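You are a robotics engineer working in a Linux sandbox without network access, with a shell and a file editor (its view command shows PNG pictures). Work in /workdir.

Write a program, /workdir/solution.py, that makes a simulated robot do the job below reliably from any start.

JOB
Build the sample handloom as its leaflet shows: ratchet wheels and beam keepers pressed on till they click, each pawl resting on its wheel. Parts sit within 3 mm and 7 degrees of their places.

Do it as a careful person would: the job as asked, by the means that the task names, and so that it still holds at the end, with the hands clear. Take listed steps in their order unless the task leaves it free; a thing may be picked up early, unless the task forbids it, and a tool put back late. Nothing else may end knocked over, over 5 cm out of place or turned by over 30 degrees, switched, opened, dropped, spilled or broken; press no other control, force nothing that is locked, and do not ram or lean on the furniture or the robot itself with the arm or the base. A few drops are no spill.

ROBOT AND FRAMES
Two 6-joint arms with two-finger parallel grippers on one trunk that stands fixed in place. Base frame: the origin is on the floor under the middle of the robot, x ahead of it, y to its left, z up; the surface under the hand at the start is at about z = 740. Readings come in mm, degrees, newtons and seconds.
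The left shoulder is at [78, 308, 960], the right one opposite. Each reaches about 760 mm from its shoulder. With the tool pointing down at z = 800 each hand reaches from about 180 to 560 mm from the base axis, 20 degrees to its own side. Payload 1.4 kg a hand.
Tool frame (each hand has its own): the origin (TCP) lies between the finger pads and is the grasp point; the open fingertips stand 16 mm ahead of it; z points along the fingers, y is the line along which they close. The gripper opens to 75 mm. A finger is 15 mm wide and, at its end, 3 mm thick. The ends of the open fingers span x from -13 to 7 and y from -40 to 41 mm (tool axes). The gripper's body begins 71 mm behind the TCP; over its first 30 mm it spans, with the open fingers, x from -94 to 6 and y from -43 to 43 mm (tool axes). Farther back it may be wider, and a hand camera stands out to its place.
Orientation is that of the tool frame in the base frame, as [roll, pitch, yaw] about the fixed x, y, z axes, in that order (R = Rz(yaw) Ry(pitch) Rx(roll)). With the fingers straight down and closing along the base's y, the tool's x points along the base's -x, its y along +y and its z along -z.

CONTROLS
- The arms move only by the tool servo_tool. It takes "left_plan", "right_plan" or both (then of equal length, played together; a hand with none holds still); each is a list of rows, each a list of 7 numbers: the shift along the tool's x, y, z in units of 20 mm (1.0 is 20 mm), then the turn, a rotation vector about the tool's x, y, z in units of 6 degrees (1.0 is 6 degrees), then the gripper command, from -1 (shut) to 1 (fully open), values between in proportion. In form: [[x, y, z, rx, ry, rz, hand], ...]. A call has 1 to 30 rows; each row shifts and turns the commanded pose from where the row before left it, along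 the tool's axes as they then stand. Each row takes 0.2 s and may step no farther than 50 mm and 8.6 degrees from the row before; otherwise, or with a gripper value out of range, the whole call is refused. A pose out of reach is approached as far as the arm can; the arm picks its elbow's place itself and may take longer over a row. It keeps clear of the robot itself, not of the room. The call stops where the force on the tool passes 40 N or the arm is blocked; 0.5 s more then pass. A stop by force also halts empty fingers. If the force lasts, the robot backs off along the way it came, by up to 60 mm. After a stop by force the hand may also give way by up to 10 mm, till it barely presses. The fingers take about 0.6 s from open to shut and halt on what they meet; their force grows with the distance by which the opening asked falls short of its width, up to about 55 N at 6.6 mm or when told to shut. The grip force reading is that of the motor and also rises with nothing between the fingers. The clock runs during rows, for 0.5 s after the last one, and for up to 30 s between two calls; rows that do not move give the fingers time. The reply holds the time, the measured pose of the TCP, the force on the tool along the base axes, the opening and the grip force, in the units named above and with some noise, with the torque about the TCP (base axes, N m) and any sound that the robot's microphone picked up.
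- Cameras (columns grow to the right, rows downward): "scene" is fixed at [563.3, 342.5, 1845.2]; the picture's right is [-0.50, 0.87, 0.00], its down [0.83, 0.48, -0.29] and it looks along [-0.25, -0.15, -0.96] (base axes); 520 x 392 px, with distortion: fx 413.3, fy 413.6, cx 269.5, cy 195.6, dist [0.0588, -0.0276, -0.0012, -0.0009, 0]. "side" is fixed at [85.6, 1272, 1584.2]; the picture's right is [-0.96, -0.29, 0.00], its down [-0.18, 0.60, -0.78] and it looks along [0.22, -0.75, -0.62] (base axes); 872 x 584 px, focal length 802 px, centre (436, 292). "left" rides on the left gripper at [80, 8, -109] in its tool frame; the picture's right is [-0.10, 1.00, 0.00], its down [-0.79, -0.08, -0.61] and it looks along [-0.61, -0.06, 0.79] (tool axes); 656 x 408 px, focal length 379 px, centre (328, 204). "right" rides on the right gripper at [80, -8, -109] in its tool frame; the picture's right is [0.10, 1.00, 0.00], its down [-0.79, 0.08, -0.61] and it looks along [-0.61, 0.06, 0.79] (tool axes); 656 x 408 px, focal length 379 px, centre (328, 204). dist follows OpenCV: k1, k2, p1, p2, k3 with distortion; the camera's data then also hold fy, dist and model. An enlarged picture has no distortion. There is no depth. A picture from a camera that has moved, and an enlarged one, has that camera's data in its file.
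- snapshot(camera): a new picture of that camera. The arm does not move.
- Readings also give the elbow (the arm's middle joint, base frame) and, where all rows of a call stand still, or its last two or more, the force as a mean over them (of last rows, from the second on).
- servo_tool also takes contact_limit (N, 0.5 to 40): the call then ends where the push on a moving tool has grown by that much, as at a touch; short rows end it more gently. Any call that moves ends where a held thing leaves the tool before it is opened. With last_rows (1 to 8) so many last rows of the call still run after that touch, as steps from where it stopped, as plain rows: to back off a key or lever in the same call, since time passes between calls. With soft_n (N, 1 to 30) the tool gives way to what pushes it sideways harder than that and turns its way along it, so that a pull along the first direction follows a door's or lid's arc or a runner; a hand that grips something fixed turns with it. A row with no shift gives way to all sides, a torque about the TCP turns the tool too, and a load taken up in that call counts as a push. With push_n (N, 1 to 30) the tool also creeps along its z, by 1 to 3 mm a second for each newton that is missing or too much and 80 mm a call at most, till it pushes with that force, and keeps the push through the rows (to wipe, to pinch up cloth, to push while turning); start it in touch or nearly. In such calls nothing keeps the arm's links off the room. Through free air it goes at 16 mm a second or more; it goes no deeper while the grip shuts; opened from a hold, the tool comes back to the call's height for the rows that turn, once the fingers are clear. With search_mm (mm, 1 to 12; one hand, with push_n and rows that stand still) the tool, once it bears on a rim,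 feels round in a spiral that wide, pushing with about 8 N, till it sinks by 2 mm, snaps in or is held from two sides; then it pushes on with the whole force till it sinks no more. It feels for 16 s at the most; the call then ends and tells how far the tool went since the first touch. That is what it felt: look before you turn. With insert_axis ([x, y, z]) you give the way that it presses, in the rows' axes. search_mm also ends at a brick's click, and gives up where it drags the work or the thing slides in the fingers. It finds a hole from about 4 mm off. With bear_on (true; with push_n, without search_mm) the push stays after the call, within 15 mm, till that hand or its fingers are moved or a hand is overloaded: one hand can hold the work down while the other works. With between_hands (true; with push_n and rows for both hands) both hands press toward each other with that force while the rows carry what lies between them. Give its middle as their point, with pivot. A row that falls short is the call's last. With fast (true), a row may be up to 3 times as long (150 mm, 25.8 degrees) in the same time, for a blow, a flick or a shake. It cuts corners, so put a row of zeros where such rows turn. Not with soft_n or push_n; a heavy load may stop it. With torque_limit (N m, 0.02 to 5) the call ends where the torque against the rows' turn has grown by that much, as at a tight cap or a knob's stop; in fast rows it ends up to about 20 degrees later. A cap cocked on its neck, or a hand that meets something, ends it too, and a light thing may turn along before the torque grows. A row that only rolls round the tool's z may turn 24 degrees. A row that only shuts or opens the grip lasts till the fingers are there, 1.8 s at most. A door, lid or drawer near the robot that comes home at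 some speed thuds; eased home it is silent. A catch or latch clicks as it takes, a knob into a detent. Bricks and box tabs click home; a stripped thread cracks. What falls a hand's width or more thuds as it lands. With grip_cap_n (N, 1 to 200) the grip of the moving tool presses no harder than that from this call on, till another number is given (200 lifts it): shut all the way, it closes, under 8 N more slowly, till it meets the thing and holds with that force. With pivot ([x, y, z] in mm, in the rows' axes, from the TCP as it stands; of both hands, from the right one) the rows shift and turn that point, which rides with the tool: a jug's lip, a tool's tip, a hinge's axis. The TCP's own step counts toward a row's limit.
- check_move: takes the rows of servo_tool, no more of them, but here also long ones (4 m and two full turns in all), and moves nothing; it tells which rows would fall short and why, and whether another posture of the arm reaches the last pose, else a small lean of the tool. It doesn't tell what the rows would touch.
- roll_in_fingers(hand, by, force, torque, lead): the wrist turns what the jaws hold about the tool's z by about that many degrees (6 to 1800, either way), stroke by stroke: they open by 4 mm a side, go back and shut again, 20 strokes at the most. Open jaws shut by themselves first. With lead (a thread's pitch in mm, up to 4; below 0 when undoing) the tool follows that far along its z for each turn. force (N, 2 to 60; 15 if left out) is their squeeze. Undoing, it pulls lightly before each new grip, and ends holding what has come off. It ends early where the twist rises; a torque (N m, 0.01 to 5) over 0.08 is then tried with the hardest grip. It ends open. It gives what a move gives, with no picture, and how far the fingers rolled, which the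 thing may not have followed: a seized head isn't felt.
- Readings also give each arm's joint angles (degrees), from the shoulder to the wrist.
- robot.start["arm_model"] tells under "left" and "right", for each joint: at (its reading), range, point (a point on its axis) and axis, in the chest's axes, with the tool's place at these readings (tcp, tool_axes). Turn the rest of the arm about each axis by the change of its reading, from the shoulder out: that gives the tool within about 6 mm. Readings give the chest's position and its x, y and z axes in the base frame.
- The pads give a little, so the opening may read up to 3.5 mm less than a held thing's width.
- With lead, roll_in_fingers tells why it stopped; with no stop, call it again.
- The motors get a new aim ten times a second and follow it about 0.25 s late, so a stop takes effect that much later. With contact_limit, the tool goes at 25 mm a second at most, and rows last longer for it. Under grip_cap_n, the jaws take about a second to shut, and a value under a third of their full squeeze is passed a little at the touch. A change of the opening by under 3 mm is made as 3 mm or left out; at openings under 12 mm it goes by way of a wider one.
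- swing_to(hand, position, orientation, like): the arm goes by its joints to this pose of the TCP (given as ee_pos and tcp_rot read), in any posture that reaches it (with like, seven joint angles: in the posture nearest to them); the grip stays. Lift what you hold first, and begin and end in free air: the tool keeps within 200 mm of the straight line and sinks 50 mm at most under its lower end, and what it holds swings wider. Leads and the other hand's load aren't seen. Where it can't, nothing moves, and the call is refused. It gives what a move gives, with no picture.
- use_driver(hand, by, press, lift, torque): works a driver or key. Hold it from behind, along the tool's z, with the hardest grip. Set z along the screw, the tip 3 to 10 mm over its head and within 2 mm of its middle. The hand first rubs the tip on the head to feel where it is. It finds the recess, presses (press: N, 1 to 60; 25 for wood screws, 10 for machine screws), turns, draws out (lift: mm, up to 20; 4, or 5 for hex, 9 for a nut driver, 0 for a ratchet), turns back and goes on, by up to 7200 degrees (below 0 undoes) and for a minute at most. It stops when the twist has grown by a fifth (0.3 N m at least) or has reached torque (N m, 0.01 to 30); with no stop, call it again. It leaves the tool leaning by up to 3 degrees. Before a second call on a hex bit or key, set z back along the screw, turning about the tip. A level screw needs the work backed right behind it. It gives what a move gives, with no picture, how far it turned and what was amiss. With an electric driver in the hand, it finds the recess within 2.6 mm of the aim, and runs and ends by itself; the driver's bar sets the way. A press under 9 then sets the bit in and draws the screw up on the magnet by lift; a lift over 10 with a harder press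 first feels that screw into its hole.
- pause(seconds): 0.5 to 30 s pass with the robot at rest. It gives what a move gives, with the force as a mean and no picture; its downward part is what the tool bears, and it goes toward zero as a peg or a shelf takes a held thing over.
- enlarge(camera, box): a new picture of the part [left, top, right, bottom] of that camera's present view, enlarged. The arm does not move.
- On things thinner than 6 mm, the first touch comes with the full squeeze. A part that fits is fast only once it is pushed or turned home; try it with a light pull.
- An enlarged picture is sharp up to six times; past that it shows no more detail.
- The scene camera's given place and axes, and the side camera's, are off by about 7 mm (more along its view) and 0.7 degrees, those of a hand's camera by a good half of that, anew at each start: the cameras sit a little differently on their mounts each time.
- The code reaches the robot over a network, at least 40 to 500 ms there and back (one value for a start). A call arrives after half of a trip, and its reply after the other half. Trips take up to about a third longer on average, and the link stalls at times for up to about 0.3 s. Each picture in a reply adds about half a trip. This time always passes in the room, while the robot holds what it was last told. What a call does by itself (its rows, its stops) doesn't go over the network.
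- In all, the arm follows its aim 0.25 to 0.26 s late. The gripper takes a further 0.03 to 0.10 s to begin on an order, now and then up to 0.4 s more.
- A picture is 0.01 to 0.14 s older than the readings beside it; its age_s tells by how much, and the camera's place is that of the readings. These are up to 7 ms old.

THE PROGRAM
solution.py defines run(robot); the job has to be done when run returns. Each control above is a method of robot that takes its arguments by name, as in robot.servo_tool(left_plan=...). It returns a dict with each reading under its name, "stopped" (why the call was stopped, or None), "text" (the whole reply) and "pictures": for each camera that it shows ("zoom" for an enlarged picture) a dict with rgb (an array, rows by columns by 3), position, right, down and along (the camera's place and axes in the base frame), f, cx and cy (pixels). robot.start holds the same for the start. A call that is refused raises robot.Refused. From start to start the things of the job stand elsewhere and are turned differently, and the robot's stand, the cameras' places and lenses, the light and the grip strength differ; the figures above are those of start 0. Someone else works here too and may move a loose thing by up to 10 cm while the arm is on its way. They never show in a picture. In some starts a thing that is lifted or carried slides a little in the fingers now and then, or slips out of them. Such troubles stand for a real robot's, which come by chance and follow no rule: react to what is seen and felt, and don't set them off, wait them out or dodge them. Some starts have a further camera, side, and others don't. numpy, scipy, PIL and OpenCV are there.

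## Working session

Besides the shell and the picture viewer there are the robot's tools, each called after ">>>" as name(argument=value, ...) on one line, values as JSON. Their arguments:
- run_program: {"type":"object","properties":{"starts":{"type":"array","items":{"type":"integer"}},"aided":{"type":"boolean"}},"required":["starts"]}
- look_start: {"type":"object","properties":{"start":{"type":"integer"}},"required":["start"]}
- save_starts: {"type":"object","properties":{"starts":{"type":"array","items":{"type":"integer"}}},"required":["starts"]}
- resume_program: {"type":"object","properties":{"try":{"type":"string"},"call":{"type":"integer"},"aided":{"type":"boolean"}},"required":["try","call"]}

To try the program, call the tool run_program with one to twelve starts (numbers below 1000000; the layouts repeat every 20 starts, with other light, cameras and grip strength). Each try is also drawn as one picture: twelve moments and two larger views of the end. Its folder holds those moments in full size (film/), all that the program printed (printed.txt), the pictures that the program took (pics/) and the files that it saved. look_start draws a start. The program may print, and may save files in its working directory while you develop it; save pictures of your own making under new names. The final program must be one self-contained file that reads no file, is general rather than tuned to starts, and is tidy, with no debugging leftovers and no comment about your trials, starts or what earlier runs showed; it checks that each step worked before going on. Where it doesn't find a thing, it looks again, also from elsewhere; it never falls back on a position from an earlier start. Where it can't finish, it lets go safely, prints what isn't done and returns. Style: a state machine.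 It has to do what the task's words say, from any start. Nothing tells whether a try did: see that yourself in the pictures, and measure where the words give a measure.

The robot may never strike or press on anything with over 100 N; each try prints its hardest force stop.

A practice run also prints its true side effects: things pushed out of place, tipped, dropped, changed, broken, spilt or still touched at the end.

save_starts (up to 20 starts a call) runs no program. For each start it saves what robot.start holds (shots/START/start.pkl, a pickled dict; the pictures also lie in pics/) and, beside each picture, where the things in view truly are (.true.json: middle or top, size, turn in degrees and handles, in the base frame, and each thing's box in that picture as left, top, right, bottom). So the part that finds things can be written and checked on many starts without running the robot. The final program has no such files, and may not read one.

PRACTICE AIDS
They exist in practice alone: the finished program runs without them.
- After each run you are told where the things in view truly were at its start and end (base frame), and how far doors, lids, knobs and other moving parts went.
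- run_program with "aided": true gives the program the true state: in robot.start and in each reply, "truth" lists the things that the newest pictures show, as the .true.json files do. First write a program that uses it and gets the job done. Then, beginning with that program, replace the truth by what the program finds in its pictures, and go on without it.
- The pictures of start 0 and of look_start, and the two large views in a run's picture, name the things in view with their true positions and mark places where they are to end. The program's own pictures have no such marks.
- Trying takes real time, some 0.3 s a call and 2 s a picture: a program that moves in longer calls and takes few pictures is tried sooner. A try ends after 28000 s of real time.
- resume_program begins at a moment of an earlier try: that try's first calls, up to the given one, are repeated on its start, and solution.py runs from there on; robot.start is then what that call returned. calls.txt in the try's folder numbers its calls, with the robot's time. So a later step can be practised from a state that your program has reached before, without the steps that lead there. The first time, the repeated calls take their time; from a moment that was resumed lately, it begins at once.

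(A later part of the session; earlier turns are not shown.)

```bash
cd /workdir && tail -40 runs/043_start4/log.txt | cut -c1-220; cat dev/debug.py | head -120; cat dev/mk.py; cat dev/envd.py; cat dev/fv.py dev/zv.py
```

```text
608    EXAMINE ('0.23', 'from', array([105.4, 867.4, 740. ]), 'to', array([105. , 868.6, 739.9]), 'up', [0.06, 0.06, 1.0])
611    fit 129 sc 191 cam [ 1.5  2.9 -2.3] 0.5 | base 0.69/110 [ 0.3 -1.3  0. ] 0.1 | frame tray 0.68/164 [-0.5  0.3  0. ] 0.0 | plain side 0.83/93  | pinned side 0.84/160  | post 0.91/55  | post 0.91/34  | rail 0.93/160
612    GUESSES (array([379.3, 516.7, 755. ]), ['0.74 [2183.9  338.8 1092.3]'])
615    fit 130 sc 34 cam [-0.2  0.2 -2.1] 0.4 | frame tray 0.70/160 [ 0.5 -0.1  0. ] 0.2 0.0s
616    GUESSES (array([417.4, 753.7, 755. ]), ['0.98 [1528.4 1571.1  686.1]'])
619    fit 131 sc 237 cam [-1.5 -2.7  1.3] 0.3 | fittings tray 0.66/44 [-0.8 -0.5  0. ] 0.0 | base 0.92/120 [0.8 2.3 0. ] 0.1 | frame tray 0.71/34  | plain side 0.86/160  | pinned side 0.91/158  | post 0.87/125  | post 0
620    GUESSES (array([341.2, 279.8, 755. ]), ['0.85 [-107.9 2049.3 1000.7]'])
623    fit 132 sc 45 cam [ 1.5  1.9 -1.9] 0.3 | frame tray 0.60/154 [ 0.1 -0.3  0. ] 0.2 | plain side 0.83/30 [-0.9 -0.6 -0. ] 0.5 | post 1.00/30  0.1s
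624    GUESSES (array([616.3, 478.6, 755. ]), ['0.83 [2175.6  269.3  664.6]'])
627    fit 133 sc 37 cam [0.6 0.7 0.5] 0.4 | frame tray 0.73/161 [-0.7 -0.2  0. ] 0.2 0.1s
628    GUESSES (array([142.4, 554.8, 755. ]), ['0.83 [105.  744.1 740. ]'])
631    fit 134 sc 33 cam [-1.2  0.2 -0.3] 0.2 | frame tray 0.65/162 [ 0.9 -0.1  0. ] 0.2 0.0s
632    GUESSES (array([180.5, 791.8, 755. ]), ['0.84 [-1954.9 -1342.5   852.9]'])
636    fit 135 sc 152 cam [-1.  -2.3  0.7] 0.3 | base 0.89/53 [0.2 0.9 0. ] 0.0 | frame tray 0.85/55 [-0.1  0.5  0. ] 0.0 | pinned side 0.94/160  | post 0.91/157  | rail 1.00/88  0.2s
637    GUESSES (array([104.3, 317.9, 755. ]), ['0.84 [ 27.3 262.7 745. ]'])
641    fit 136 sc 238 cam [0.5 0.8 0.4] 0.2 | fittings tray 0.81/155 [0.5 2.3 0. ] 0.0 | base 0.94/70 [-0.7 -3.   0. ] 0.1 | plain side 0.90/166  | pinned side 0.82/96  | post 0.83/139  | post 0.95/160  | rail 0.94/88  0
642    GUESSES (array([578.2, 241.7, 755. ]), ['0.42 [465.1 190.  762. ]'])
645    fit 137 sc 130 cam [ 2.4 -0.1 -0.3] 0.6 | fittings tray 0.90/164 [-0.4 -0.4  0. ] 0.2 | base 0.96/83 [-1. -0.  0.] 0.2 | plain side 1.00/2  | pinned side 0.95/160  | post 1.00/13  0.2s
646    GUESSES (array([303.2,  42.8, 755. ]), ['0.66 [115.2 -34.8 745. ]'])
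648    EXAMINE ('0.00', 'from', array([1528.4, 1571.1,  686.1]), 'to', array([1528.4, 1571.1,  686.1]), 'up', [0.0, 0.0, 1.0])
651    fit 138 sc 10 cam [0.3 0.9 0.2] 0.2 | frame tray 0.97/33 [-0.1 -0.7  0. ] 0.1 0.0s
652    fit 139 sc 20 cam [ 0.  0. -0.] 0.0 | rail 0.40/163 [ 0.9 -1.9 -3.7] 2.8 0.0s
652    fit 140 sc 33 cam [ 0.  0. -0.] 0.0 | rail 0.87/106 [ 1.3 -3.2 -0.8] 1.6 0.0s
652    fit 141 sc 16 cam [ 0.  0. -0.] 0.0 | rail 0.84/56 [ 0.2 -1.6 -1.5] 2.0 0.0s
652    fit 142 sc 54 cam [ 0.  0. -0.] 0.0 | rail 0.80/218 [ 1.1 -1.4  1.3] 8.5 0.0s
652    fit 143 sc 26 cam [ 0.  0. -0.] 0.0 | rail 0.60/142 [-0.9  1.7 -0.9] 2.7 0.0s
652    fit 144 sc 29 cam [ 0.  0. -0.] 0.0 | rail 0.81/112 [-0.6  2.4  0.9] 1.5 0.0s
652    fit 145 sc 18 cam [ 0.  0. -0.] 0.0 | rail 0.67/95 [ 0.2 -0.1 -1.2] 4.9 0.0s
652    fit 146 sc 27 cam [ 0.  0. -0.] 0.0 | rail 0.90/97 [-2.   0.7 -0.3] 1.7 0.0s
652    fit 147 sc 16 cam [ 0.  0. -0.] 0.0 | rail 0.50/100 [-0.3  1.8  1.4] 2.2 0.0s
652    fit 148 sc 16 cam [ 0.  0. -0.] 0.0 | rail 0.57/97 [ 1.1 -1.7 -1.2] 3.4 0.0s
652    fit 149 sc 42 cam [ 0.  0. -0.] 0.0 | rail 0.63/218 [-0.2  0.9  2.6] 6.0 0.0s
652    fit 150 sc 55 cam [ 0.  0. -0.] 0.0 | rail 0.88/176 [ 0.4 -1.1 -0.6] 4.4 0.0s
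652    EXAMINE ('0.82', 'from', array([ 603.8, 1009.6,  790. ]), 'to', array([568.1, 963.6, 820.8]), 'up', [-0.15, -0.01, 0.99])
652 == plan rail clock 867 real 874
652    PLAN rail inf []
652    SETBACK there is no way to bring the rail to its place
652 == recover rail clock 867 real 874
652 stopped on purpose
652 END clock 867 real 874

# ================================================================ DEV ONLY
import pickle, io, os, time, builtins, traceback, base64, zlib
np.set_printoptions(precision=1, suppress=True, linewidth=200)
_SH = dict(SHAPES); _SH.update(F0=FINGERS[0], F1=FINGERS[1], PALM=PALM, HAND=HAND, L0=LINKS[0], L1=LINKS[1], L2=LINKS[2], TRUNK=TRUNK, SHO=SHOULDERS)
_ID = {id(v): k for k, v in _SH.items()}
class D: n = 0; robot = None; t0 = time.time(); k = 0; builder = None; clock = 0; live = False; pic = 0
def log(*a):
    if not D.live: return builtins.print(*a)
    with open('log.txt', 'a') as f: builtins.print(D.n, *a, file=f)
class _P(pickle.Pickler):
    def persistent_id(s, o):
        if id(o) in _ID: return 'S' + _ID[id(o)]
        if isinstance(o, Spy): return 'robot'
        if isinstance(o, type) and globals().get(o.__name__) is o: return 'C' + o.__name__
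class _U(pickle.Unpickler):
    def persistent_load(s, k): return D.robot if k == 'robot' else _SH[k[1:]] if k[0] == 'S' else globals()[k[1:]]
def dumps(o):
    b = io.BytesIO(); _P(b, 2).dump(o); return zlib.compress(b.getvalue())
def loads(b): return _U(io.BytesIO(zlib.decompress(b))).load()
def _slim(r): return {k: v for k, v in r.items() if k not in ('pictures', 'arm_model', 'truth')}
class Spy:
    def __init__(s, r): s.r = r; s.start = r.start; s.Refused = r.Refused; s.truth = r.start.get('truth')
    def __getattr__(s, name):
        f = getattr(s.r, name)
        def call(**kw):
            D.n += 1
            r = f(**kw)
            if r.get('truth'): s.truth = r['truth']
            if r.get('pictures'): D.pic = D.n; open('piclist.txt', 'a').write('%d\n' % D.n)
            D.clock = r.get('clock', D.clock)
            t = r.get('text', '')
            if r.get('stopped'): log('   STOPPED', r['stopped'])
            odd = [l for l in t.split('\n') if not l.startswith(('left_', 'right_', 'chest', 'left j', 'right j', 'clock'))]
            if odd and name == 'servo_tool': log('   TEXT', odd, {k: v for k, v in r.items() if not k.startswith(('left', 'right', 'chest', 'clock', 'text', 'pictures', 'truth'))})
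            with open('calls.pk', 'ab') as o: pickle.dump((D.n, name, kw, _slim(r)), o)
            return r
        return call
_read = Arm.read
def _read2(s, r): _read(s, _slim(r))
Arm.read = _read2
def overlay(fit, view, gamma=.7):
    im = np.ascontiguousarray((255 * (view.rgb[:, :, ::-1] / 255) ** gamma).astype(np.uint8))
    for m in fit.marks:
        if m.view is view:
            for p, t in zip(m.pixels, m.trust): cv2.circle(im, tuple(int(round(c * 16)) for c in p), 14, (0, 255, 0) if t > .55 else (0, 0, 255), -1, cv2.LINE_AA, 4)
    return im
_fit = Fit.__init__
def _fit2(s, views, things, scene, freedoms, *a, **k):
    before = {t: t.T for t in list(things) + list(views)}; t0 = time.time()
    _fit(s, views, things, scene, freedoms, *a, **k)
    def mv(t):
        p = apply(before[t], t.shape.middle) if isinstance(t, Thing) else before[t][:3, 3]
        d = untwist(t.T @ inv(before[t]), p); return '%s %.1f' % (d[:3], np.degrees(np.linalg.norm(d[3:])))
    D.k += 1; own = [f.members[0] for f in freedoms if len(f.members) == 1 and f.basis.shape[1] == 6]
    log('   fit', D.k, 'sc %.0f' % s.score, 'cam', mv(views[0]), '|', ' | '.join('%s %.2f/%d %s' % (t.name, s.support[t], s.count[t], mv(t) if i < 2 or t in own else '') for i, t in enumerate([t for t in things if s.count[t] or t in own])), '%.1fs' % (time.time() - t0))
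    if D.live:
        for i, v in enumerate(views[::-1][:3 if len(views) < 4 and D.n > 33 else 1]): cv2.imwrite('f%04d_%d.jpg' % (D.k, D.pic - i), overlay(s, v), [1, 80])
    D.fit = s
Fit.__init__ = _fit2
_play = Arm.play
def _play2(s, qs, **k):
    ok = _play(s, qs, **k)
    if D.live:
        with open('joints.pk', 'ab') as o: pickle.dump((D.n, s.name, np.array(qs), s.q, s.force, k), o)
    return ok
Arm.play = _play2
_look = World.look
def _look2(s, *a, **k):
    if D.live: open('look%04d.pk' % (D.n + 1), 'wb').write(dumps((s, a, k)))
    return _look(s, *a, **k)
World.look = _look2
def _wrap(name):
    f = getattr(Builder, name)
    def state(s, *a, **k):
        if D.live:
            open('state%04d_%s.pk' % (D.n, name), 'wb').write(dumps((s, name, D.n, D.k)))
            log('==', name, getattr(getattr(s, 'place', None), 'kind', ''), 'clock %.0f real %.0f' % (D.clock, time.time() - D.t0))
            if STOP and STOP(s, name): raise KeyboardInterrupt
        try: return f(s, *a, **k)
        except Setback as e: log('   SETBACK', e); raise
        finally:
            if name == 'check' and s.part in s.world.built:
                w = s.world; log('   placed', *('%.1f' % v for v in apart(s.part.T, w.base.T @ w.built[s.part])))
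                log('   play', ' '.join('%s%s' % (t.name[:4], (inv(w.base.T) @ t.T)[:3, 3] - T[:3, 3]) for t, T in w.built.items() if D.fit.count.get(t, 0) > 30))
    state.__name__ = name
    setattr(Builder, name, state)
import re as _re, inspect as _in
for _n in STATES: _wrap(_n)
def run(robot):
    D.robot = Spy(robot); D.live = True; D.t0 = time.time()
    try:
        if RESUME:
            b, name, D.n, D.k = loads(base64.b64decode(RESUME))
            D.robot.start = dict(robot.start, pictures={c: dict(p, rgb=np.zeros(p['rgb'], np.uint8)) for c, p in CAMS.items()})
            for old, new in zip(sum(b.steps, []), sum(leaflet_steps(), [])): old.fitting, old.T, old.home, old.settling = new.fitting, new.T, new.home, new.settling
            for p in b.places:
                if p.done and p.kind == 'pawl': b.world.built[p.part] = min(p.home @ kind_of('pawl').alike, key=lambda T: apart(T, b.world.built[p.part])[1])
            for a in b.world.arms: a.__dict__.setdefault('squeeze', 200); a.__dict__.setdefault('width', a.opening)
            for k, v in dict(setbacks=0, misses=[], rested=None, inspections=0).items(): b.__dict__.setdefault(k, v)
            if 'holding' not in b.__dict__:
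                b.holding = next((l for l in [*b.legs, b.giving] if l and l.arm.load), None)
                if name not in ('insert', 'release'): b.insertion = None
            if getattr(b, 'insertion', None) and b.place: b.insertion.fitting = b.place.fitting
        else:
            b, name = Builder(D.robot), 'rise'
        D.builder = b
        if EXPERIMENT: EXPERIMENT(b, name)
        else: b.run(getattr(b, name))
    except KeyboardInterrupt: log('stopped on purpose')
    except Exception: log(traceback.format_exc()); builtins.print(traceback.format_exc()[-100:])
    log('END clock %.0f real %.0f' % (D.clock, time.time() - D.t0))
def true_of(name,near):
    ts=[t for t in (D.robot.truth or []) if name in t['name']]
    return min(ts,key=lambda t:np.linalg.norm(np.array(t['centre'])-near)) if ts else None
def show(I,tag='',truth=False):
    a=I.arm; R=inv(I.frame)@a.tool@a.grip@inv(I.seated)@I.frame; t=''
    if truth:
        a.robot.snapshot(camera=a.name); t=true_of(a.load.name.split()[-1],a.load.T[:3,3]); t=t and (t['centre'],t['foot_top_z'],t['yaw'],t['tilt'])
    log(tag,'at',I.where(),'tilt',np.degrees(rotvec(R)),'F',a.force@I.frame[:3,:3],t)
# mk.py [final] [resume=RUN:CALL] [stop=expr] [exp=file]
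import sys,glob,re,base64,json,os,cv2
a=dict((x.split('=',1)+[1])[:2] for x in sys.argv[1:])
src='\n\n'.join(open(f).read().strip('\n')+'\n' for f in sorted(glob.glob('/workdir/src/*.py')))
if 'final' not in a:
    b=src[src.index('class Builder'):]
    states=sorted(set(re.findall(r'self\.(\w+)\b(?!\(|\.|\[)',' '.join(re.findall(r'return .*',b))))&set(re.findall(r'def (\w+)\(self\)',b))|{'rise','recover','give_up'}); states=[x for x in states if x not in('held','part','places')]
    head='\nSTATES=%r\nSTOP=%s\nEXPERIMENT=None\nRESUME=None\n'%(states,'lambda s,name:'+a['stop'] if 'stop' in a else None)
    if 'resume' in a:
        run,call=a['resume'].split(':'); d=glob.glob('/workdir/runs/%s*'%run)[0]
        f=sorted(glob.glob(d+'/state%04d_*.pk'%int(call.split('_')[0])),key=os.path.getmtime); f=[x for x in f if '_' not in call or x.endswith(call.split('_',1)[1]+'.pk')][0]
        start=d.split('start')[-1]; cams={}
        for c in('scene','left','right'):
            g=[x for x in sorted(glob.glob('/workdir/runs/*_start%s/pics/000_%s.json'%(start,c)))][0]
            j=json.load(open(g)); j['rgb']=cv2.imread(g[:-4]+'png').shape; cams[c]=j
        head+='RESUME=%r\nCAMS=%r\n'%(base64.b64encode(open(f,'rb').read()),cams); print('resume',os.path.basename(d),os.path.basename(f))
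    src+=head+open('/workdir/dev/debug.py').read()
    if 'exp' in a: src+='\n'+open(a['exp']).read()
compile(src,'s','exec'); open(a.get('out','/workdir/solution.py'),'w').write(src); print(len(src.split('\n')),'lines')
exec(open('/workdir/dev/env.py').read())
STATES=[];STOP=None
exec(compile(open('/workdir/dev/debug.py').read(),'debug','exec'))
def undist(p):
    Km=np.array([[p['f'],0,p['cx']-.5],[0,p.get('fy',p['f']),p['cy']-.5],[0,0,1]])
    q=dict(p); q['rgb']=cv2.undistort(p['rgb'],Km,np.array(p.get('dist',[0]*5)),None,K(p)); return q
def rundir(r): return glob.glob('/workdir/runs/%s*'%r)[0]
class Replay:
    "hands back the recorded pictures from call n on"
    def __init__(s,run,n=0):
        s.d=rundir(run); s.n=n; s.start={'pictures':{c:loadpic(None,sorted(glob.glob('/workdir/runs/*_start%s/pics/000_%s.png'%(s.d.split('start')[-1],c)))[0]) for c in('scene','left','right')}}
    def _next(s):
        ns=[int(x) for x in open(s.d+'/piclist.txt')]; fs=sorted([f for f in glob.glob(s.d+'/pics/*.png') if not os.path.basename(f).startswith('000_')],key=lambda f:int(os.path.basename(f).split('_')[0]))
        i=[k for k,n in enumerate(ns) if n>s.n][0]; s.n=ns[i]; f=fs[i-len(ns)]
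        return {'pictures':{f.split('_')[-1][:-4]:loadpic(None,f)}}
    def snapshot(s,**k): return s._next()
    def enlarge(s,**k): return s._next()
def state(run,n):
    D.robot=Replay(run,n); f=sorted(glob.glob(rundir(run)+'/state%04d_*.pk'%n),key=os.path.getmtime)[0]; return loads(open(f,'rb').read())[0]
def relook(run,n):
    D.robot=Replay(run,n-1); return loads(open(rundir(run)+'/look%04d.pk'%n,'rb').read())
def calls(run):
    out=[];f=open(rundir(run)+'/calls.pk','rb')
    try:
        while 1: out.append(pickle.load(f))
    except EOFError: return out
def stream(run,name):
    out=[];f=open(rundir(run)+'/'+name,'rb')
    try:
        while 1: out.append(pickle.load(f))
    except EOFError: return out
# fv.py RUN COLS WIDTH callnumbers... : fit overlays, hand pictures turned upright
import sys,glob,cv2,numpy as np,os
d=glob.glob('/workdir/runs/%s*'%sys.argv[1])[0]; cols,w=int(sys.argv[2]),int(sys.argv[3]); ims=[]
for n in sys.argv[4:]:
    f=sorted(glob.glob(d+'/f*_%s.jpg'%n))[-1]; im=cv2.imread(f)
    if im.shape[1]==656: im=im[::-1,::-1]
    im=cv2.resize(im,(w,w*im.shape[0]//im.shape[1]),interpolation=cv2.INTER_AREA if w<im.shape[1] else cv2.INTER_CUBIC); cv2.putText(im,n,(3,16),0,.6,(0,255,255),2); ims.append(im)
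H=max(i.shape[0] for i in ims); ims=[np.pad(i,((0,H-i.shape[0]),(0,0),(0,0))) for i in ims]
while len(ims)%cols: ims.append(np.zeros_like(ims[0]))
cv2.imwrite('/workdir/v/a.png',np.vstack([np.hstack(ims[i:i+cols]) for i in range(0,len(ims),cols)]))
# zv.py RUN COLS WIDTH [glob] : montage of z_*.jpg
import sys,glob,cv2,numpy as np,os
d=glob.glob('/workdir/runs/%s*'%sys.argv[1])[0]; cols,w=int(sys.argv[2]),int(sys.argv[3]); ims=[]
for f in sorted(glob.glob(d+'/z_%s.jpg'%(sys.argv[4] if len(sys.argv)>4 else '*'))):
    im=cv2.imread(f)
    if 'scene' not in f: im=im[::-1,::-1]
    im=cv2.resize(im,(w,w*im.shape[0]//im.shape[1]),interpolation=cv2.INTER_AREA); cv2.putText(im,os.path.basename(f)[2:-4],(3,16),0,.6,(0,255,255),2); ims.append(im)
H=max(i.shape[0] for i in ims); ims=[np.pad(i,((0,H-i.shape[0]),(0,0),(0,0))) for i in ims]
while len(ims)%cols: ims.append(np.zeros_like(ims[0]))
cv2.imwrite('/workdir/v/a.png',np.vstack([np.hstack(ims[i:i+cols]) for i in range(0,len(ims),cols)]))
```

View /workdir/runs/043_start4/film.png

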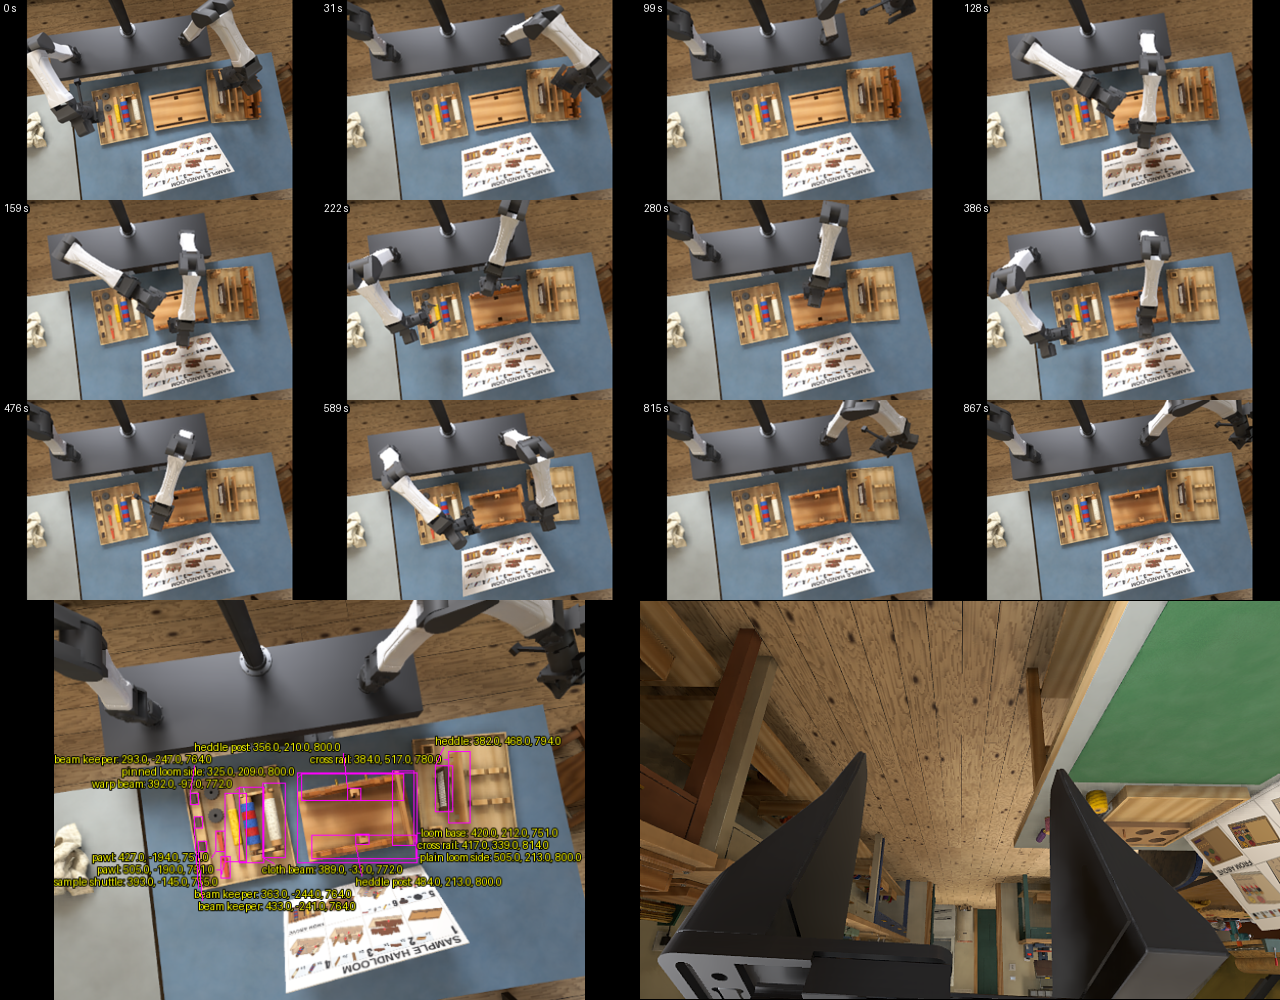

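```bash
cd /workdir && grep -n "" runs/043_start4/log.txt | sed -n '/== spot rail/,$p' | awk -F: '$1>0' | grep -A200 -E ":55[0-9] " | grep -v "TEXT" | cut -c1-200 | head -75; cat src/c_vision.py
```

```text
546:552    fit 72 sc 170 cam [ 0.4  3.5 -1. ] 0.4 | rail 0.88/160 [-0.5 -0.1  0.1] 0.5 | base 0.70/162 [ 0.4 -1.8  0. ] 0.1 | frame tray 0.63/160  | plain side 0.85/67  | rail 0.98/100  0.3s
547:552 == grasp rail clock 688 real 722
548:560 == weigh rail clock 698 real 727
549:561    fit 73 sc 140 cam [-0.   0.8 -1.6] 0.3 | base 0.67/159 [ 0.2 -0.2  0. ] 0.1 | frame tray 0.68/161 [-0.2 -0.   0. ] 0.0 | plain side 0.93/46  | rail 1.00/97  | rail 0.62/110 [ 2.1  1.  -1.4]
550:561 == plan rail clock 698 real 728
551:561    PLAN rail 0.1 [('left', 'place')]
552:561 == carry rail clock 698 real 728
553:562    STOPPED stopped in row 1 (left hand): the held thing left the tool; the commanded pose is now the measured one
555:562    SETBACK the left arm was stopped: stopped in row 1 (left hand): the held thing left the tool; the commanded pose is now the measured one
556:562 == recover rail clock 699 real 729
557:567 == search rail clock 704 real 732
558:569    fit 74 sc 366 cam [ 0.  0. -0.] 0.0 | fittings tray 0.85/266 [-0.  -3.1  0. ] 0.0 | cloth beam 0.93/169 [ 0.  -3.1  0. ] 0.0 | warp beam 0.91/246  | shuttle 0.94/134  | wheel 0.83/64  | whe
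559:570    fit 75 sc 290 cam [ 0.  0. -0.] 0.0 | base 0.98/259 [-0.   1.5  0. ] 0.2 | plain side 0.97/260 [-0.   1.3  0. ] 0.2 | pinned side 0.73/225  | rail 0.94/156  | post 0.90/31  | post 0.94/32  
560:571    fit 76 sc 130 cam [ 0.  0. -0.] 0.0 | frame tray 0.75/263 [ 0.8 -0.6  0. ] 0.1 | rail 0.22/172 [ 0.9 -0.6 -0. ] 0.1 | heddle 0.82/173  0.2s
561:572    GUESSES (array([379.3, 516.7, 755. ]), ['0.75 [377.3 525.  745.5]'])
562:575    fit 77 sc 171 cam [ 0.2  3.2 -2.5] 0.5 | base 0.75/133 [ 0.  -0.4  0. ] 0.0 | frame tray 0.73/156 [ 0.3 -0.3  0. ] 0.1 | plain side 0.85/101  | pinned side 0.81/156  | post 0.83/29  | rail 
563:576    fit 78 sc 62 cam [ 0.  0. -0.] 0.0 | rail 0.60/341 [ 0.4 -2.3  4.2] 8.0 0.1s
564:576    fit 79 sc 79 cam [ 0.  0. -0.] 0.0 | rail 0.75/340 [-1.3 -0.7 -0.4] 5.7 0.1s
565:576    fit 80 sc 53 cam [ 0.  0. -0.] 0.0 | rail 0.66/340 [-1.2 -5.2 -2.2] 14.4 0.1s
566:576    fit 81 sc 61 cam [ 0.  0. -0.] 0.0 | rail 0.44/395 [ 0.2 -0.1  0.3] 1.6 0.1s
567:576    fit 82 sc 61 cam [ 0.  0. -0.] 0.0 | rail 0.57/331 [1.6 1.7 3. ] 8.1 0.1s
568:576    fit 83 sc 37 cam [ 0.  0. -0.] 0.0 | rail 0.26/405 [ 3.2 -0.4  1.1] 1.3 0.1s
569:576    fit 84 sc 59 cam [ 0.  0. -0.] 0.0 | rail 0.45/385 [-0.8  0.9 -0.1] 2.3 0.1s
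570:576    fit 85 sc 39 cam [ 0.  0. -0.] 0.0 | rail 0.44/335 [ 3.1  0.9 -3.2] 8.8 0.1s
571:576    fit 86 sc 41 cam [ 0.  0. -0.] 0.0 | rail 0.38/354 [-0.9 -0.8 -1.9] 4.4 0.1s
572:576    fit 87 sc 78 cam [ 0.  0. -0.] 0.0 | rail 0.74/340 [ 1.   0.  -1.5] 5.5 0.1s
573:576    fit 88 sc 32 cam [ 0.  0. -0.] 0.0 | rail 0.35/284 [ 1.  -0.2  0.1] 3.3 0.0s
574:576    fit 89 sc 45 cam [ 0.  0. -0.] 0.0 | rail 0.43/322 [-1.5  0.9  1.5] 2.8 0.1s
575:576    EXAMINE ('0.59', 'from', array([377.3, 525. , 745.5]), 'to', array([371.9, 519.5, 761.8]), 'up', [-0.23, -0.24, 0.94])
576:578    GUESSES (array([417.4, 753.7, 755. ]), ['0.72 [343.1 876.6 745. ]'])
577:579    GUESSES (array([341.2, 279.8, 755. ]), ['0.63 [352.5 179.4 762. ]'])
578:580    GUESSES (array([616.3, 478.6, 755. ]), ['0.57 [527.7 530.3 745.5]'])
579:581    GUESSES (array([142.4, 554.8, 755. ]), ['0.78 [ 41.6 637.2 740. ]'])
580:582    GUESSES (array([180.5, 791.8, 755. ]), ['0.85 [111.9 782.9 740. ]'])
581:583    GUESSES (array([104.3, 317.9, 755. ]), ['0.57 [158.6 442.5 740. ]'])
582:584    GUESSES (array([578.2, 241.7, 755. ]), ['0.52 [426.8 139.6 762. ]'])
583:585    GUESSES (array([303.2,  42.8, 755. ]), ['0.65 [328.   10.8 740. ]'])
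584:586    GUESSES (array([540.1,   4.7, 755. ]), ['0.62 [416.4   2.9 745.5]'])
585:587    GUESSES (array([ 265.1, -194.2,  755. ]), ['0.64 [ 160.7 -175.8  740. ]'])
586:588    GUESSES (array([ 502. , -232.2,  755. ]), ['0.47 [ 460.7 -250.7  771.5]'])
587:589    GUESSES (array([ 739. , -270.3,  755. ]), ['0.48 [ 729.7 -400.   740. ]'])
588:590    GUESSES (array([ 227. , -431.1,  755. ]), ['0.75 [ 196.8 -503.1  740. ]'])
589:591    GUESSES (array([ 463.9, -469.2,  755. ]), ['0.49 [ 406.  -620.6  745. ]'])
590:592    GUESSES (array([ 700.9, -507.3,  755. ]), ['0.37 [ 681.3 -384.8  740. ]'])
591:593    GUESSES (array([ 188.9, -668.1,  755. ]), ['0.73 [ 191.3 -536.6  740. ]'])
592:594    GUESSES (array([ 425.9, -706.2,  755. ]), ['0.48 [ 405.8 -622.2  745. ]'])
593:597    fit 90 sc 36 cam [-1.1  3.3 -0.6] 0.3 | frame tray 0.75/162 [ 0.8 -1.1  0. ] 0.1 0.1s
594:598    fit 91 sc 60 cam [ 0.  0. -0.] 0.0 | rail 0.39/522 [-7.6 -2.1  1.6] 4.4 0.1s
595:598    fit 92 sc 77 cam [ 0.  0. -0.] 0.0 | rail 0.47/484 [1.3 3.  0.3] 5.1 0.1s
596:598    fit 93 sc 37 cam [ 0.  0. -0.] 0.0 | rail 0.39/294 [-1.4 -0.5  0.6] 5.0 0.0s
597:598    fit 94 sc 28 cam [ 0.  0. -0.] 0.0 | rail 0.28/297 [-1.3  1.5  1.9] 4.3 0.0s
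598:598    fit 95 sc 46 cam [ 0.  0. -0.] 0.0 | rail 0.40/371 [-1.1 -1.5 -2.3] 4.3 0.0s
599:598    fit 96 sc 52 cam [ 0.  0. -0.] 0.0 | rail 0.32/457 [ 0.9  0.3 -0.6] 4.3 0.1s
600:598    fit 97 sc 36 cam [ 0.  0. -0.] 0.0 | rail 0.31/354 [1.4 0.9 0. ] 4.2 0.0s
601:598    fit 98 sc 58 cam [ 0.  0. -0.] 0.0 | rail 0.38/473 [4.6 0.3 1. ] 8.3 0.1s
602:598    fit 99 sc 33 cam [ 0.  0. -0.] 0.0 | rail 0.30/330 [1.2 2.3 0.2] 4.2 0.0s
603:598    fit 100 sc 60 cam [ 0.  0. -0.] 0.0 | rail 0.34/485 [-0.5  0.9  0. ] 3.9 0.1s
604:598    fit 101 sc 36 cam [ 0.  0. -0.] 0.0 | rail 0.33/321 [-0.5 -3.6 -2.9] 3.3 0.0s
605:598    fit 102 sc 25 cam [ 0.  0. -0.] 0.0 | rail 0.34/236 [-3.4  1.7  4.1] 3.4 0.0s
606:598    EXAMINE ('0.38', 'from', array([111.9, 782.9, 740. ]), 'to', array([105.7, 780.7, 741.6]), 'up', [0.0, 0.07, 1.0])
607:602    fit 103 sc 32 cam [-0.4  1.9 -0.5] 0.4 | frame tray 0.68/158 [ 0.5 -1.1  0. ] 0.2 0.0s
608:603    fit 104 sc 56 cam [ 0.  0. -0.] 0.0 | rail 0.41/452 [-1.6  3.8 -4. ] 7.1 0.1s
609:603    fit 105 sc 46 cam [ 0.  0. -0.] 0.0 | rail 0.42/314 [2.1 1.4 1.5] 2.8 0.0s
610:603    fit 106 sc 51 cam [ 0.  0. -0.] 0.0 | rail 0.30/505 [-0.4  1.7  0.2] 1.9 0.1s
611:603    fit 107 sc 44 cam [ 0.  0. -0.] 0.0 | rail 0.34/441 [-4.8  2.8  2.9] 9.1 0.0s
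612:603    fit 108 sc 74 cam [ 0.  0. -0.] 0.0 | rail 0.44/521 [-1.5  0.5  0.1] 2.4 0.1s
613:603    fit 109 sc 40 cam [ 0.  0. -0.] 0.0 | rail 0.39/338 [-0.6 -1.4 -3.5] 5.5 0.0s
614:603    fit 110 sc 29 cam [ 0.  0. -0.] 0.0 | rail 0.26/336 [-1.1  1.1  2.1] 4.6 0.0s
615:603    fit 111 sc 24 cam [ 0.  0. -0.] 0.0 | rail 0.27/277 [-0.2  2.4  1.7] 4.1 0.0s
616:603    fit 112 sc 50 cam [ 0.  0. -0.] 0.0 | rail 0.38/400 [ 1.9 -2.8 -2.1] 3.6 0.0s
617:603    fit 113 sc 53 cam [ 0.  0. -0.] 0.0 | rail 0.40/435 [-3.7  2.3  2.7] 8.7 0.0s
618:603    fit 114 sc 51 cam [ 0.  0. -0.] 0.0 | rail 0.33/447 [ 2.1 -0.4 -0.9] 1.6 0.0s
619:603    fit 115 sc 9 cam [ 0.  0. -0.] 0.0 | rail 0.34/100 [-1.6  1.2 -1. ] 4.3 0.0s
620:603    EXAMINE ('0.43', 'from', array([113.7, 841.1, 740. ]), 'to', array([112.3, 866.4, 750.2]), 'up', [0.03, 1.0, -0.02])
621:607    fit 116 sc 0 cam [0. 0. 0.] 0.0 |  0.0s
# ---------------------------------------------------------------- seeing

class Thing:
    """A shape with a pose in the base frame; holder is the tray or base that it rests on."""

    def __init__(self, name, shape, T, holder=None):
        self.name, self.shape, self.T, self.holder = name, shape, T, holder


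class View:
    """A picture with the pose T of its camera (x right, y down, z ahead)."""

    def __init__(self, picture, T):
        self.T, self.f = T, picture['f']
        self.centre = np.array([picture['cx'], picture['cy']]) - 0.5
        self.rgb = cv2.GaussianBlur(picture['rgb'].astype(np.float32), (0, 0), 0.7)
        self.size = np.array(self.rgb.shape[1::-1])

    @property
    def eye(self):
        return self.T[:3, 3]

    def project(self, points):
        local = (np.asarray(points, float) - self.eye) @ self.T[:3, :3]
        return self.centre + self.f * local[..., :2] / np.maximum(local[..., 2:], 1.0), local[..., 2]

    def rays(self, pixels):
        flat_part = (np.asarray(pixels, float) - self.centre) / self.f
        return np.concatenate([flat_part, np.ones_like(flat_part[..., :1])], -1) @ self.T[:3, :3].T

    def on_level(self, pixels, z):
        rays = self.rays(pixels)
        return self.eye + rays * (z - self.eye[2]) / rays[..., 2:]

    def shows(self, pixels, border=3):
        return ((pixels > border) & (pixels < self.size - 1 - border)).all(-1)

    def sample(self, pixels):
        return cv2.remap(self.rgb, pixels.astype(np.float32), None, cv2.INTER_LINEAR,
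                         borderMode=cv2.BORDER_REPLICATE)


def cast(eye, rays, things, grow=lambda thing: 0.0):
    """For each ray: where it first meets one of the things, and the colour there."""
    nearest, colours = np.full(len(rays), np.inf), np.zeros(len(rays), int)
    ways = unit(rays)
    for thing in things:
        R = thing.T[:3, :3]
        local_eye = (eye - thing.T[:3, 3]) @ R
        to_middle = R @ (thing.shape.middle - local_eye)
        near = np.flatnonzero(to_middle @ to_middle - (ways @ to_middle) ** 2 < (thing.shape.reach + 3) ** 2)
        if len(near):
            at, solid = thing.shape.hit(local_eye, rays[near] @ R, grow(thing))
            closer = (at < nearest[near]) & (at > 0)
            nearest[near[closer]] = at[closer]
            colours[near[closer]] = np.array([s.colour for s in thing.shape.solids])[solid[closer]]
    return nearest, colours


def chroma(rgb):
    """Hue and saturation as two numbers that shadows hardly change."""
    logs = np.log(rgb + 6.0)
    return logs[..., 1:] - logs[..., :1]


def likeness(rgb, colour):
    """From 0 to 1: how well rgb fits a colour of the palette."""
    model = PALETTE[colour]
    off = chroma(rgb) - model[..., :2]
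    first = (off * model[..., 2:4]).sum(-1)
    second = (off * model[..., 4:6]).sum(-1)
    return np.exp(-0.5 * (first ** 2 + second ** 2))


def vote(rgb, colour):
    """The likeness of each pixel of a picture to a colour; a pale or a dark one must stand out as such, too."""
    light = np.log((rgb.mean(2) + 5) / (np.median(rgb.mean(2)) + 5))
    return likeness(rgb, colour) * (np.clip(4 * SHADES[colour] * light - 0.6, 0, 1) if colour in SHADES else 1)


class Freedom:
    """An uncertain motion of some things and views; each column of basis is one sigma of it."""

    def __init__(self, members, pivot, shift, tilt, axes=np.eye(3)):
        self.members, self.pivot = list(members), np.array(pivot, float)
        sigmas = np.r_[np.broadcast_to(shift, 3), np.radians(np.broadcast_to(tilt, 3))]
        self.basis = (np.kron(np.eye(2), axes) * sigmas)[:, sigmas > 0]

    def move(self, amounts):
        motion = twist(self.basis @ amounts, self.pivot)
        for member in self.members:
            member.T = motion @ member.T

    def speeds(self, points):
        """How each point moves with each column: points by 3 by columns."""
        arms = (points - self.pivot)[:, None, :]
        return (self.basis[:3].T + np.cross(self.basis[3:].T, arms)).transpose(0, 2, 1)


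class Marks:
    """Points on the edges of one thing that a view shows, and the edges found across them."""

    PEAKS = 6

    def __init__(self, view, thing, scene, most):
        self.view, self.thing, self.scene = view, thing, scene
        points, tangents = thing.shape.outline(apply(inv(thing.T), view.eye))
        points, tangents = apply(thing.T, points), tangents @ thing.T[:3, :3].T
        pixels, depth = view.project(points)
        ahead = view.project(points + 0.1 * tangents)[0] - pixels
        pace = np.linalg.norm(ahead, axis=1) * 10 * thing.shape.spacing
        keep = np.flatnonzero((depth > 40) & view.shows(pixels) & (pace > 0.25 * thing.shape.spacing * view.f / depth))
        keep = keep[(keep * 0.618034) % 1 < pace[keep] / 4]
        keep = keep[(keep * 0.414214) % 1 < 3 * most / max(len(keep), 1)]
        first = cast(view.eye, points[keep] - view.eye, scene, lambda t: -0.1 if t is thing else t.shape.fringe)[0]
        keep = keep[first > 1 - 1.0 / depth[keep]]
        keep = keep[(keep * 0.732051) % 1 < most / max(len(keep), 1)]
        self.points, self.pixels, self.depth = points[keep], pixels[keep], depth[keep]
        self.tangent = unit(ahead[keep]) if len(keep) else ahead[keep]
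        self.normal = self.tangent[:, ::-1] * [-1, 1]
        self.noise = np.hypot(0.6, 0.2 * view.f / self.depth)

    def pull(self):
        """Pixels across the edge for each mm that a point moves."""
        back = -(self.normal * (self.pixels - self.view.centre)).sum(1, keepdims=True)
        return np.hstack([self.normal * self.view.f, back]) / self.depth[:, None] @ self.view.T[:3, :3].T

    def slopes(self, freedoms):
        pull, columns = self.pull(), []
        for freedom in freedoms:
            sign = (self.thing in freedom.members) - (self.view in freedom.members)
            columns.append(sign * np.einsum('ni,nik->nk', pull, freedom.speeds(self.points)))
        return np.hstack(columns)

    def search(self, reach):
        """Finds the likeliest edges up to so many pixels to either side of each point."""
        view, reach = self.view, reach.astype(int)[:, None] + 4
        steps = np.arange(-reach.max(), reach.max() + 1)
        line = self.pixels[:, None] + steps[:, None] * self.normal[:, None]
        rgb = sum(view.sample(line + k * self.tangent[:, None]) for k in (-3, -1, 1, 3)) / 4
        change = np.linalg.norm(rgb[:, 2:] - rgb[:, :-2], axis=2)
        strength = (change / (rgb[:, 1:-1].mean(2) + 30))[:, 2:-2]
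        left, middle, right = change[:, 1:-3], change[:, 2:-2], change[:, 3:-1]
        weight = strength ** 2 / (strength ** 2 + 0.07 ** 2) * (0.7 + 0.3 * np.minimum(strength / 0.4, 1))
        weight *= (middle > left) & (middle >= right) & view.shows(line[:, 3:-3]) & (np.abs(steps[3:-3]) < reach - 2)
        self.sides = [cast(view.eye, view.rays(self.pixels + k * self.normal), self.scene)[1] for k in (-2.5, 2.5)]
        for colours, beside in zip(self.sides, (rgb[:, :-6], rgb[:, 6:])):
            weight *= 0.12 + 0.88 * likeness(beside, colours[:, None])
        offset = steps[3:-3] + 0.5 * (left - right) / np.minimum(left - 2 * middle + right, -1e-3)
        best = np.argsort(-weight * (1.3 - np.abs(steps[3:-3]) / reach), axis=1)[:, :self.PEAKS]
        self.offsets, self.weights = (np.take_along_axis(a, best, 1) for a in (offset, weight))


class Fit:
    """Moves the freedoms till the things' edges lie on the edges in the views.

    scene holds everything that may hide an edge; support tells afterwards, for each thing, the share
    of its edge points that found an edge, and count how many of them were in view."""

    ALIKE = 5.0

    def __init__(self, views, things, scene, freedoms, starts=48, most=260):
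        self.freedoms = freedoms
        self.cuts = np.cumsum([0] + [f.basis.shape[1] for f in freedoms])
        self.amounts, self.spread = np.zeros(self.cuts[-1]), np.eye(self.cuts[-1])
        self.support, self.count, self.score = dict.fromkeys(things, 0.0), dict.fromkeys(things, 0), 0.0
        for scale, tries in ((1.0, starts), (0.25, starts // 4), (0.0, 0)):
            self.marks = [m for m in (Marks(v, t, scene, most) for v in views for t in things) if len(m.points)]
            if self.marks:
                self.settle(scale, tries + 1)

    def settle(self, scale, tries):
        slopes = [m.slopes(self.freedoms) for m in self.marks]
        for marks, J in zip(self.marks, slopes):
            doubt = np.linalg.norm(J, axis=1)
            marks.search(np.clip(3 * scale * np.maximum(doubt, np.percentile(doubt, 85)) + 4 * marks.noise.mean(), 5, 110))
        J = np.vstack(slopes)
        offsets, weights, noise = (np.concatenate([getattr(m, a) for m in self.marks]).astype(np.float32)
                                   for a in ('offsets', 'weights', 'noise'))
        doubt = scale * np.linalg.norm(J, axis=1)

        def match(steps, width):
            miss = offsets - (steps @ J.T).astype(np.float32)[:, :, None]
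            near = weights * np.exp(-0.5 * np.minimum((miss / width[:, None].astype(np.float32)) ** 2, 50))
            total = near.sum(2)
            merit = np.log1p(near.max(2) / 0.15).sum(1) / self.ALIKE - 0.5 * ((self.amounts + steps) ** 2).sum(1)
            return (near * miss).sum(2) / (total + 1e-9), total / (total + 0.15), merit

        steps = np.random.default_rng(0).normal(size=(8 * tries, J.shape[1])) * scale
        steps = steps[np.argsort(-match(steps, noise + 0.3 * doubt)[2])[:tries]]
        steps[0] = 0
        for stage, share in enumerate((0.35, 0.25, 0.18, 0.12, 0.08, 0.05, 0.03, 0.015, 0, 0, 0)):
            width = 1.3 * noise + share * doubt
            miss, trust, merit = match(steps, width)
            if stage in (4, 7):
                best = np.argsort(-merit)[:max(1, len(steps) // 2)]
                steps, miss, trust = steps[best], miss[best], trust[best]
            weighted = (trust / (self.ALIKE * (0.7 * width) ** 2))[:, None, :] * J.T
            firm = weighted @ J + np.eye(J.shape[1])
            steps = steps + np.linalg.solve(firm, weighted @ miss[:, :, None] - (self.amounts + steps)[:, :, None])[..., 0]
        miss, trust, merit = match(steps, 1.3 * noise)
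        best = merit.argmax()
        self.amounts, self.spread, self.score = self.amounts + steps[best], np.linalg.inv(firm[best]), merit[best]
        for freedom, amounts in zip(self.freedoms, np.split(steps[best], self.cuts[1:-1])):
            freedom.move(amounts)
        cuts = np.cumsum([len(m.points) for m in self.marks])[:-1]
        for marks, misses, trusts in zip(self.marks, np.split(miss[best], cuts), np.split(trust[best], cuts)):
            marks.miss, marks.trust = misses, trusts
        for thing in self.support:
            found = np.concatenate([m.trust > 0.55 for m in self.marks if m.thing is thing] + [[]])
            self.support[thing], self.count[thing] = found.sum() / max(len(found), 1), len(found)

    def share(self, things):
        """The support of some things together."""
        return sum(self.support[t] * self.count[t] for t in things) / max(sum(self.count[t] for t in things), 1)

    def doubt(self, thing, other, point):
        """Covariance of where a point of thing lies against other."""
        speeds = np.hstack([((thing in f.members) - (other in f.members)) * f.speeds(np.array([point]))[0]
                            for f in self.freedoms])
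        return speeds @ self.spread @ speeds.T


def stencil(group, T, eye, level, cell, half):
    """The colours of a group of shapes at the pose T, as the eye sees them against a level, round T."""
    labels = np.zeros((2 * half + 1, 2 * half + 1), np.uint8)
    solids = [(apply(T @ local, s.corners), s.colour) for shape, local in group for s in shape.solids]
    for corners, colour in sorted(solids, key=lambda s: s[0][:, 2].max()):
        cells = ((eye + (corners - eye) * (level - eye[2]) / (corners[:, 2:] - eye[2]) - T[:3, 3])[:, :2] / cell + half)
        cv2.fillConvexPoly(labels, cv2.convexHull((cells * 8).astype(np.int32)), int(colour), shift=3)
    return labels


def hunt(view, group, screens, centre, span, cell, yaws, count):
    """Scores and poses of the likeliest places, by its colours, of a group of shapes that stands level.

    It is sought up to span from centre in x and y, wherever the screens don't hide the view."""
    corners = np.vstack([apply(local, shape.corners) for shape, local in group])
    half = int(1.25 * np.linalg.norm(corners, axis=1).max() / cell) + 4
    level = centre[2] + corners[:, 2].mean()
    steps = [cell * np.arange(-n, n + 1) for n in (np.array(span) / cell).astype(int) + half]
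    points = np.stack(np.broadcast_arrays(centre[0] + steps[0], centre[1] + steps[1][:, None], level), -1)
    pixels, depth = view.project(points)
    seen = view.shows(pixels) & (depth > 40)
    seen[seen] = cast(view.eye, points[seen] - view.eye, screens, lambda t: max(t.shape.fringe, 0))[0] > 1
    rgb = view.sample(pixels)
    colours = {s.colour for shape, _ in group for s in shape.solids} - {ANY, METAL}
    votes = {c: ((vote(rgb, c) - 0.4) * seen).astype(np.float32) for c in colours}
    found = []
    for yaw in yaws:
        labels = stencil(group, flat(*centre, yaw), view.eye, level, cell, half)
        rim = cv2.dilate(labels, np.ones((3, 3), np.uint8), iterations=3) * (labels == 0)
        score, total = 0.0, 0.0
        for colour in colours:
            for sign, cells in ((1, labels == colour), (-2, rim == colour)):
                if cells.any():
                    kernel = cells.astype(np.float32) * np.float32(sign / math.sqrt(cells.sum()))
                    score, total = score + cv2.matchTemplate(votes[colour], kernel, cv2.TM_CCORR), total + np.abs(kernel).sum()
        peaks = np.argwhere(score >= cv2.dilate(score, np.ones((7, 7), np.uint8)))
        for i, j in peaks[np.argsort(-score[tuple(peaks.T)])[:count]]:
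            found.append((2 * score[i, j] / total, flat(*points[i + half, j + half, :2], centre[2], yaw)))
    best = []
    for score, T in sorted(found, key=lambda f: -f[0]):
        if len(best) < count and all(apart(T, other)[0] > 6 * cell or apart(T, other)[1] > 40 for _, other in best):
            best.append((score, T))
    return best


class Clues:
    """What a view shows that the known things don't account for, as maps on a grid of cell pixels:
    one for the edges of each direction, and one for each colour."""

    WAYS, UNSEEN = 12, 0.25

    def __init__(self, view, known, shape, centre):
        self.view, self.shape, self.centre = view, shape, centre
        self.pixel, depth = view.project(centre)
        self.scale = view.f / depth
        self.cell = cell = max(2, round(self.scale * shape.reach / 45))
        x, y = (cv2.Sobel(view.rgb, cv2.CV_32F, k, 1 - k, scale=0.25) for k in (1, 0))
        cosine, sine = (x * x - y * y).sum(2), 2 * (x * y).sum(2)
        sharp = np.clip((np.hypot(cosine, sine) ** 0.5 / (view.rgb.mean(2) + 30) - 0.06) / 0.1, 0, 1)
        ways = np.arctan2(sine, cosine)
        for marks in (Marks(view, thing, known, 9999) for thing in known):
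            for ends in (marks.pixels[:, None] + marks.tangent[:, None] * [[-3], [3]]).round().astype(np.int32):
                cv2.line(sharp, *ends.tolist(), self.UNSEEN / 2, 5)
        near = np.ones((2 * cell + 1, 2 * cell + 1), np.uint8)
        maps = [cv2.dilate(sharp * np.clip(4 * np.cos(ways - 2 * math.pi * k / self.WAYS) - 2.6, 0, 1), near)[::cell, ::cell]
                for k in range(self.WAYS)]
        maps += [vote(view.rgb[::cell, ::cell], colour) for colour in range(len(PALETTE))]
        pixels = np.dstack(np.meshgrid(*[np.arange(0, n, cell) for n in view.size]))
        screens = [t for t in known if t.name not in FLOORS and t.name != 'table']
        hidden = np.isfinite(cast(view.eye, view.rays(pixels.reshape(-1, 2)), screens, lambda t: t.shape.fringe)[0])
        self.maps = np.where(hidden.reshape(pixels.shape[:2]), self.UNSEEN, maps).astype(np.float32)

    def pattern(self, T):
        """The maps and the cells in which the shape shows at the pose T, each with its weight."""
        view, shape, eye = self.view, self.shape, apply(inv(T), self.view.eye)
        points, tangents = shape.outline(eye)
        rng = np.random.default_rng(0)
        some = rng.permutation(len(points))[:150]
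        some = some[shape.hit(eye, points[some] - eye, -0.1)[0] > 0.997]
        rims = view.project(apply(T, points[some]))[0]
        dx, dy = (view.project(apply(T, points[some] + tangents[some]))[0] - rims).T
        ways = (np.arctan2(dx, -dy) * self.WAYS / math.pi).round().astype(int) % self.WAYS
        inner = rng.uniform(shape.low, shape.high, (60, 3))
        at, solids = shape.hit(eye, inner - eye, -1.0)
        colours = np.array([s.colour for s in shape.solids])[solids]
        keep = np.isfinite(at) & (colours != METAL)
        cells = np.vstack([rims, view.project(apply(T, inner[keep]))[0]]) / self.cell
        weights = np.r_[np.full(len(ways), 0.65 / max(len(ways), 1)), np.full(keep.sum(), 0.35 / max(keep.sum(), 1))]
        return np.r_[ways, self.WAYS + colours[keep]], cells.round().astype(int), weights.astype(np.float32)

    def match(self, attitudes, span):
        """For each attitude of the shape: its best score up to span mm from the centre, and the ray to its middle there."""
        reach, extent = (int(size * self.scale / self.cell) + 1 for size in (span, 2 * self.shape.reach))
        edge = reach + extent + int(np.abs(self.pixel - np.clip(self.pixel, 0, self.view.size)).max() / self.cell) + 2
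        maps, scores, shifts = np.pad(self.maps, [(0, 0), (edge, edge), (edge, edge)]), [], []
        for R in attitudes:
            ks, cells, weights = self.pattern(pose(self.centre - R @ self.shape.middle, R))
            score = sum(weight * maps[k, i:i + 2 * reach + 1, j:j + 2 * reach + 1]
                        for k, (j, i), weight in zip(ks, cells + edge - reach, weights))
            scores.append(score.max())
            shifts.append(np.unravel_index(score.argmax(), score.shape)[::-1])
        return np.array(scores), unit(self.view.rays(self.pixel + (np.array(shifts) - reach) * self.cell))


def crossing(eyes, rays):
    """Where each pair of rays from two eyes comes closest, and by how many mm the rays miss each other."""
    across = np.eye(3) - np.einsum('kni,knj->knij', rays, rays)
    points = np.linalg.solve(across.sum(0), np.einsum('knij,kj->ni', across, eyes)[..., None])[..., 0]
    return points, np.abs(unit(np.cross(*rays)) @ (eyes[0] - eyes[1]))
```

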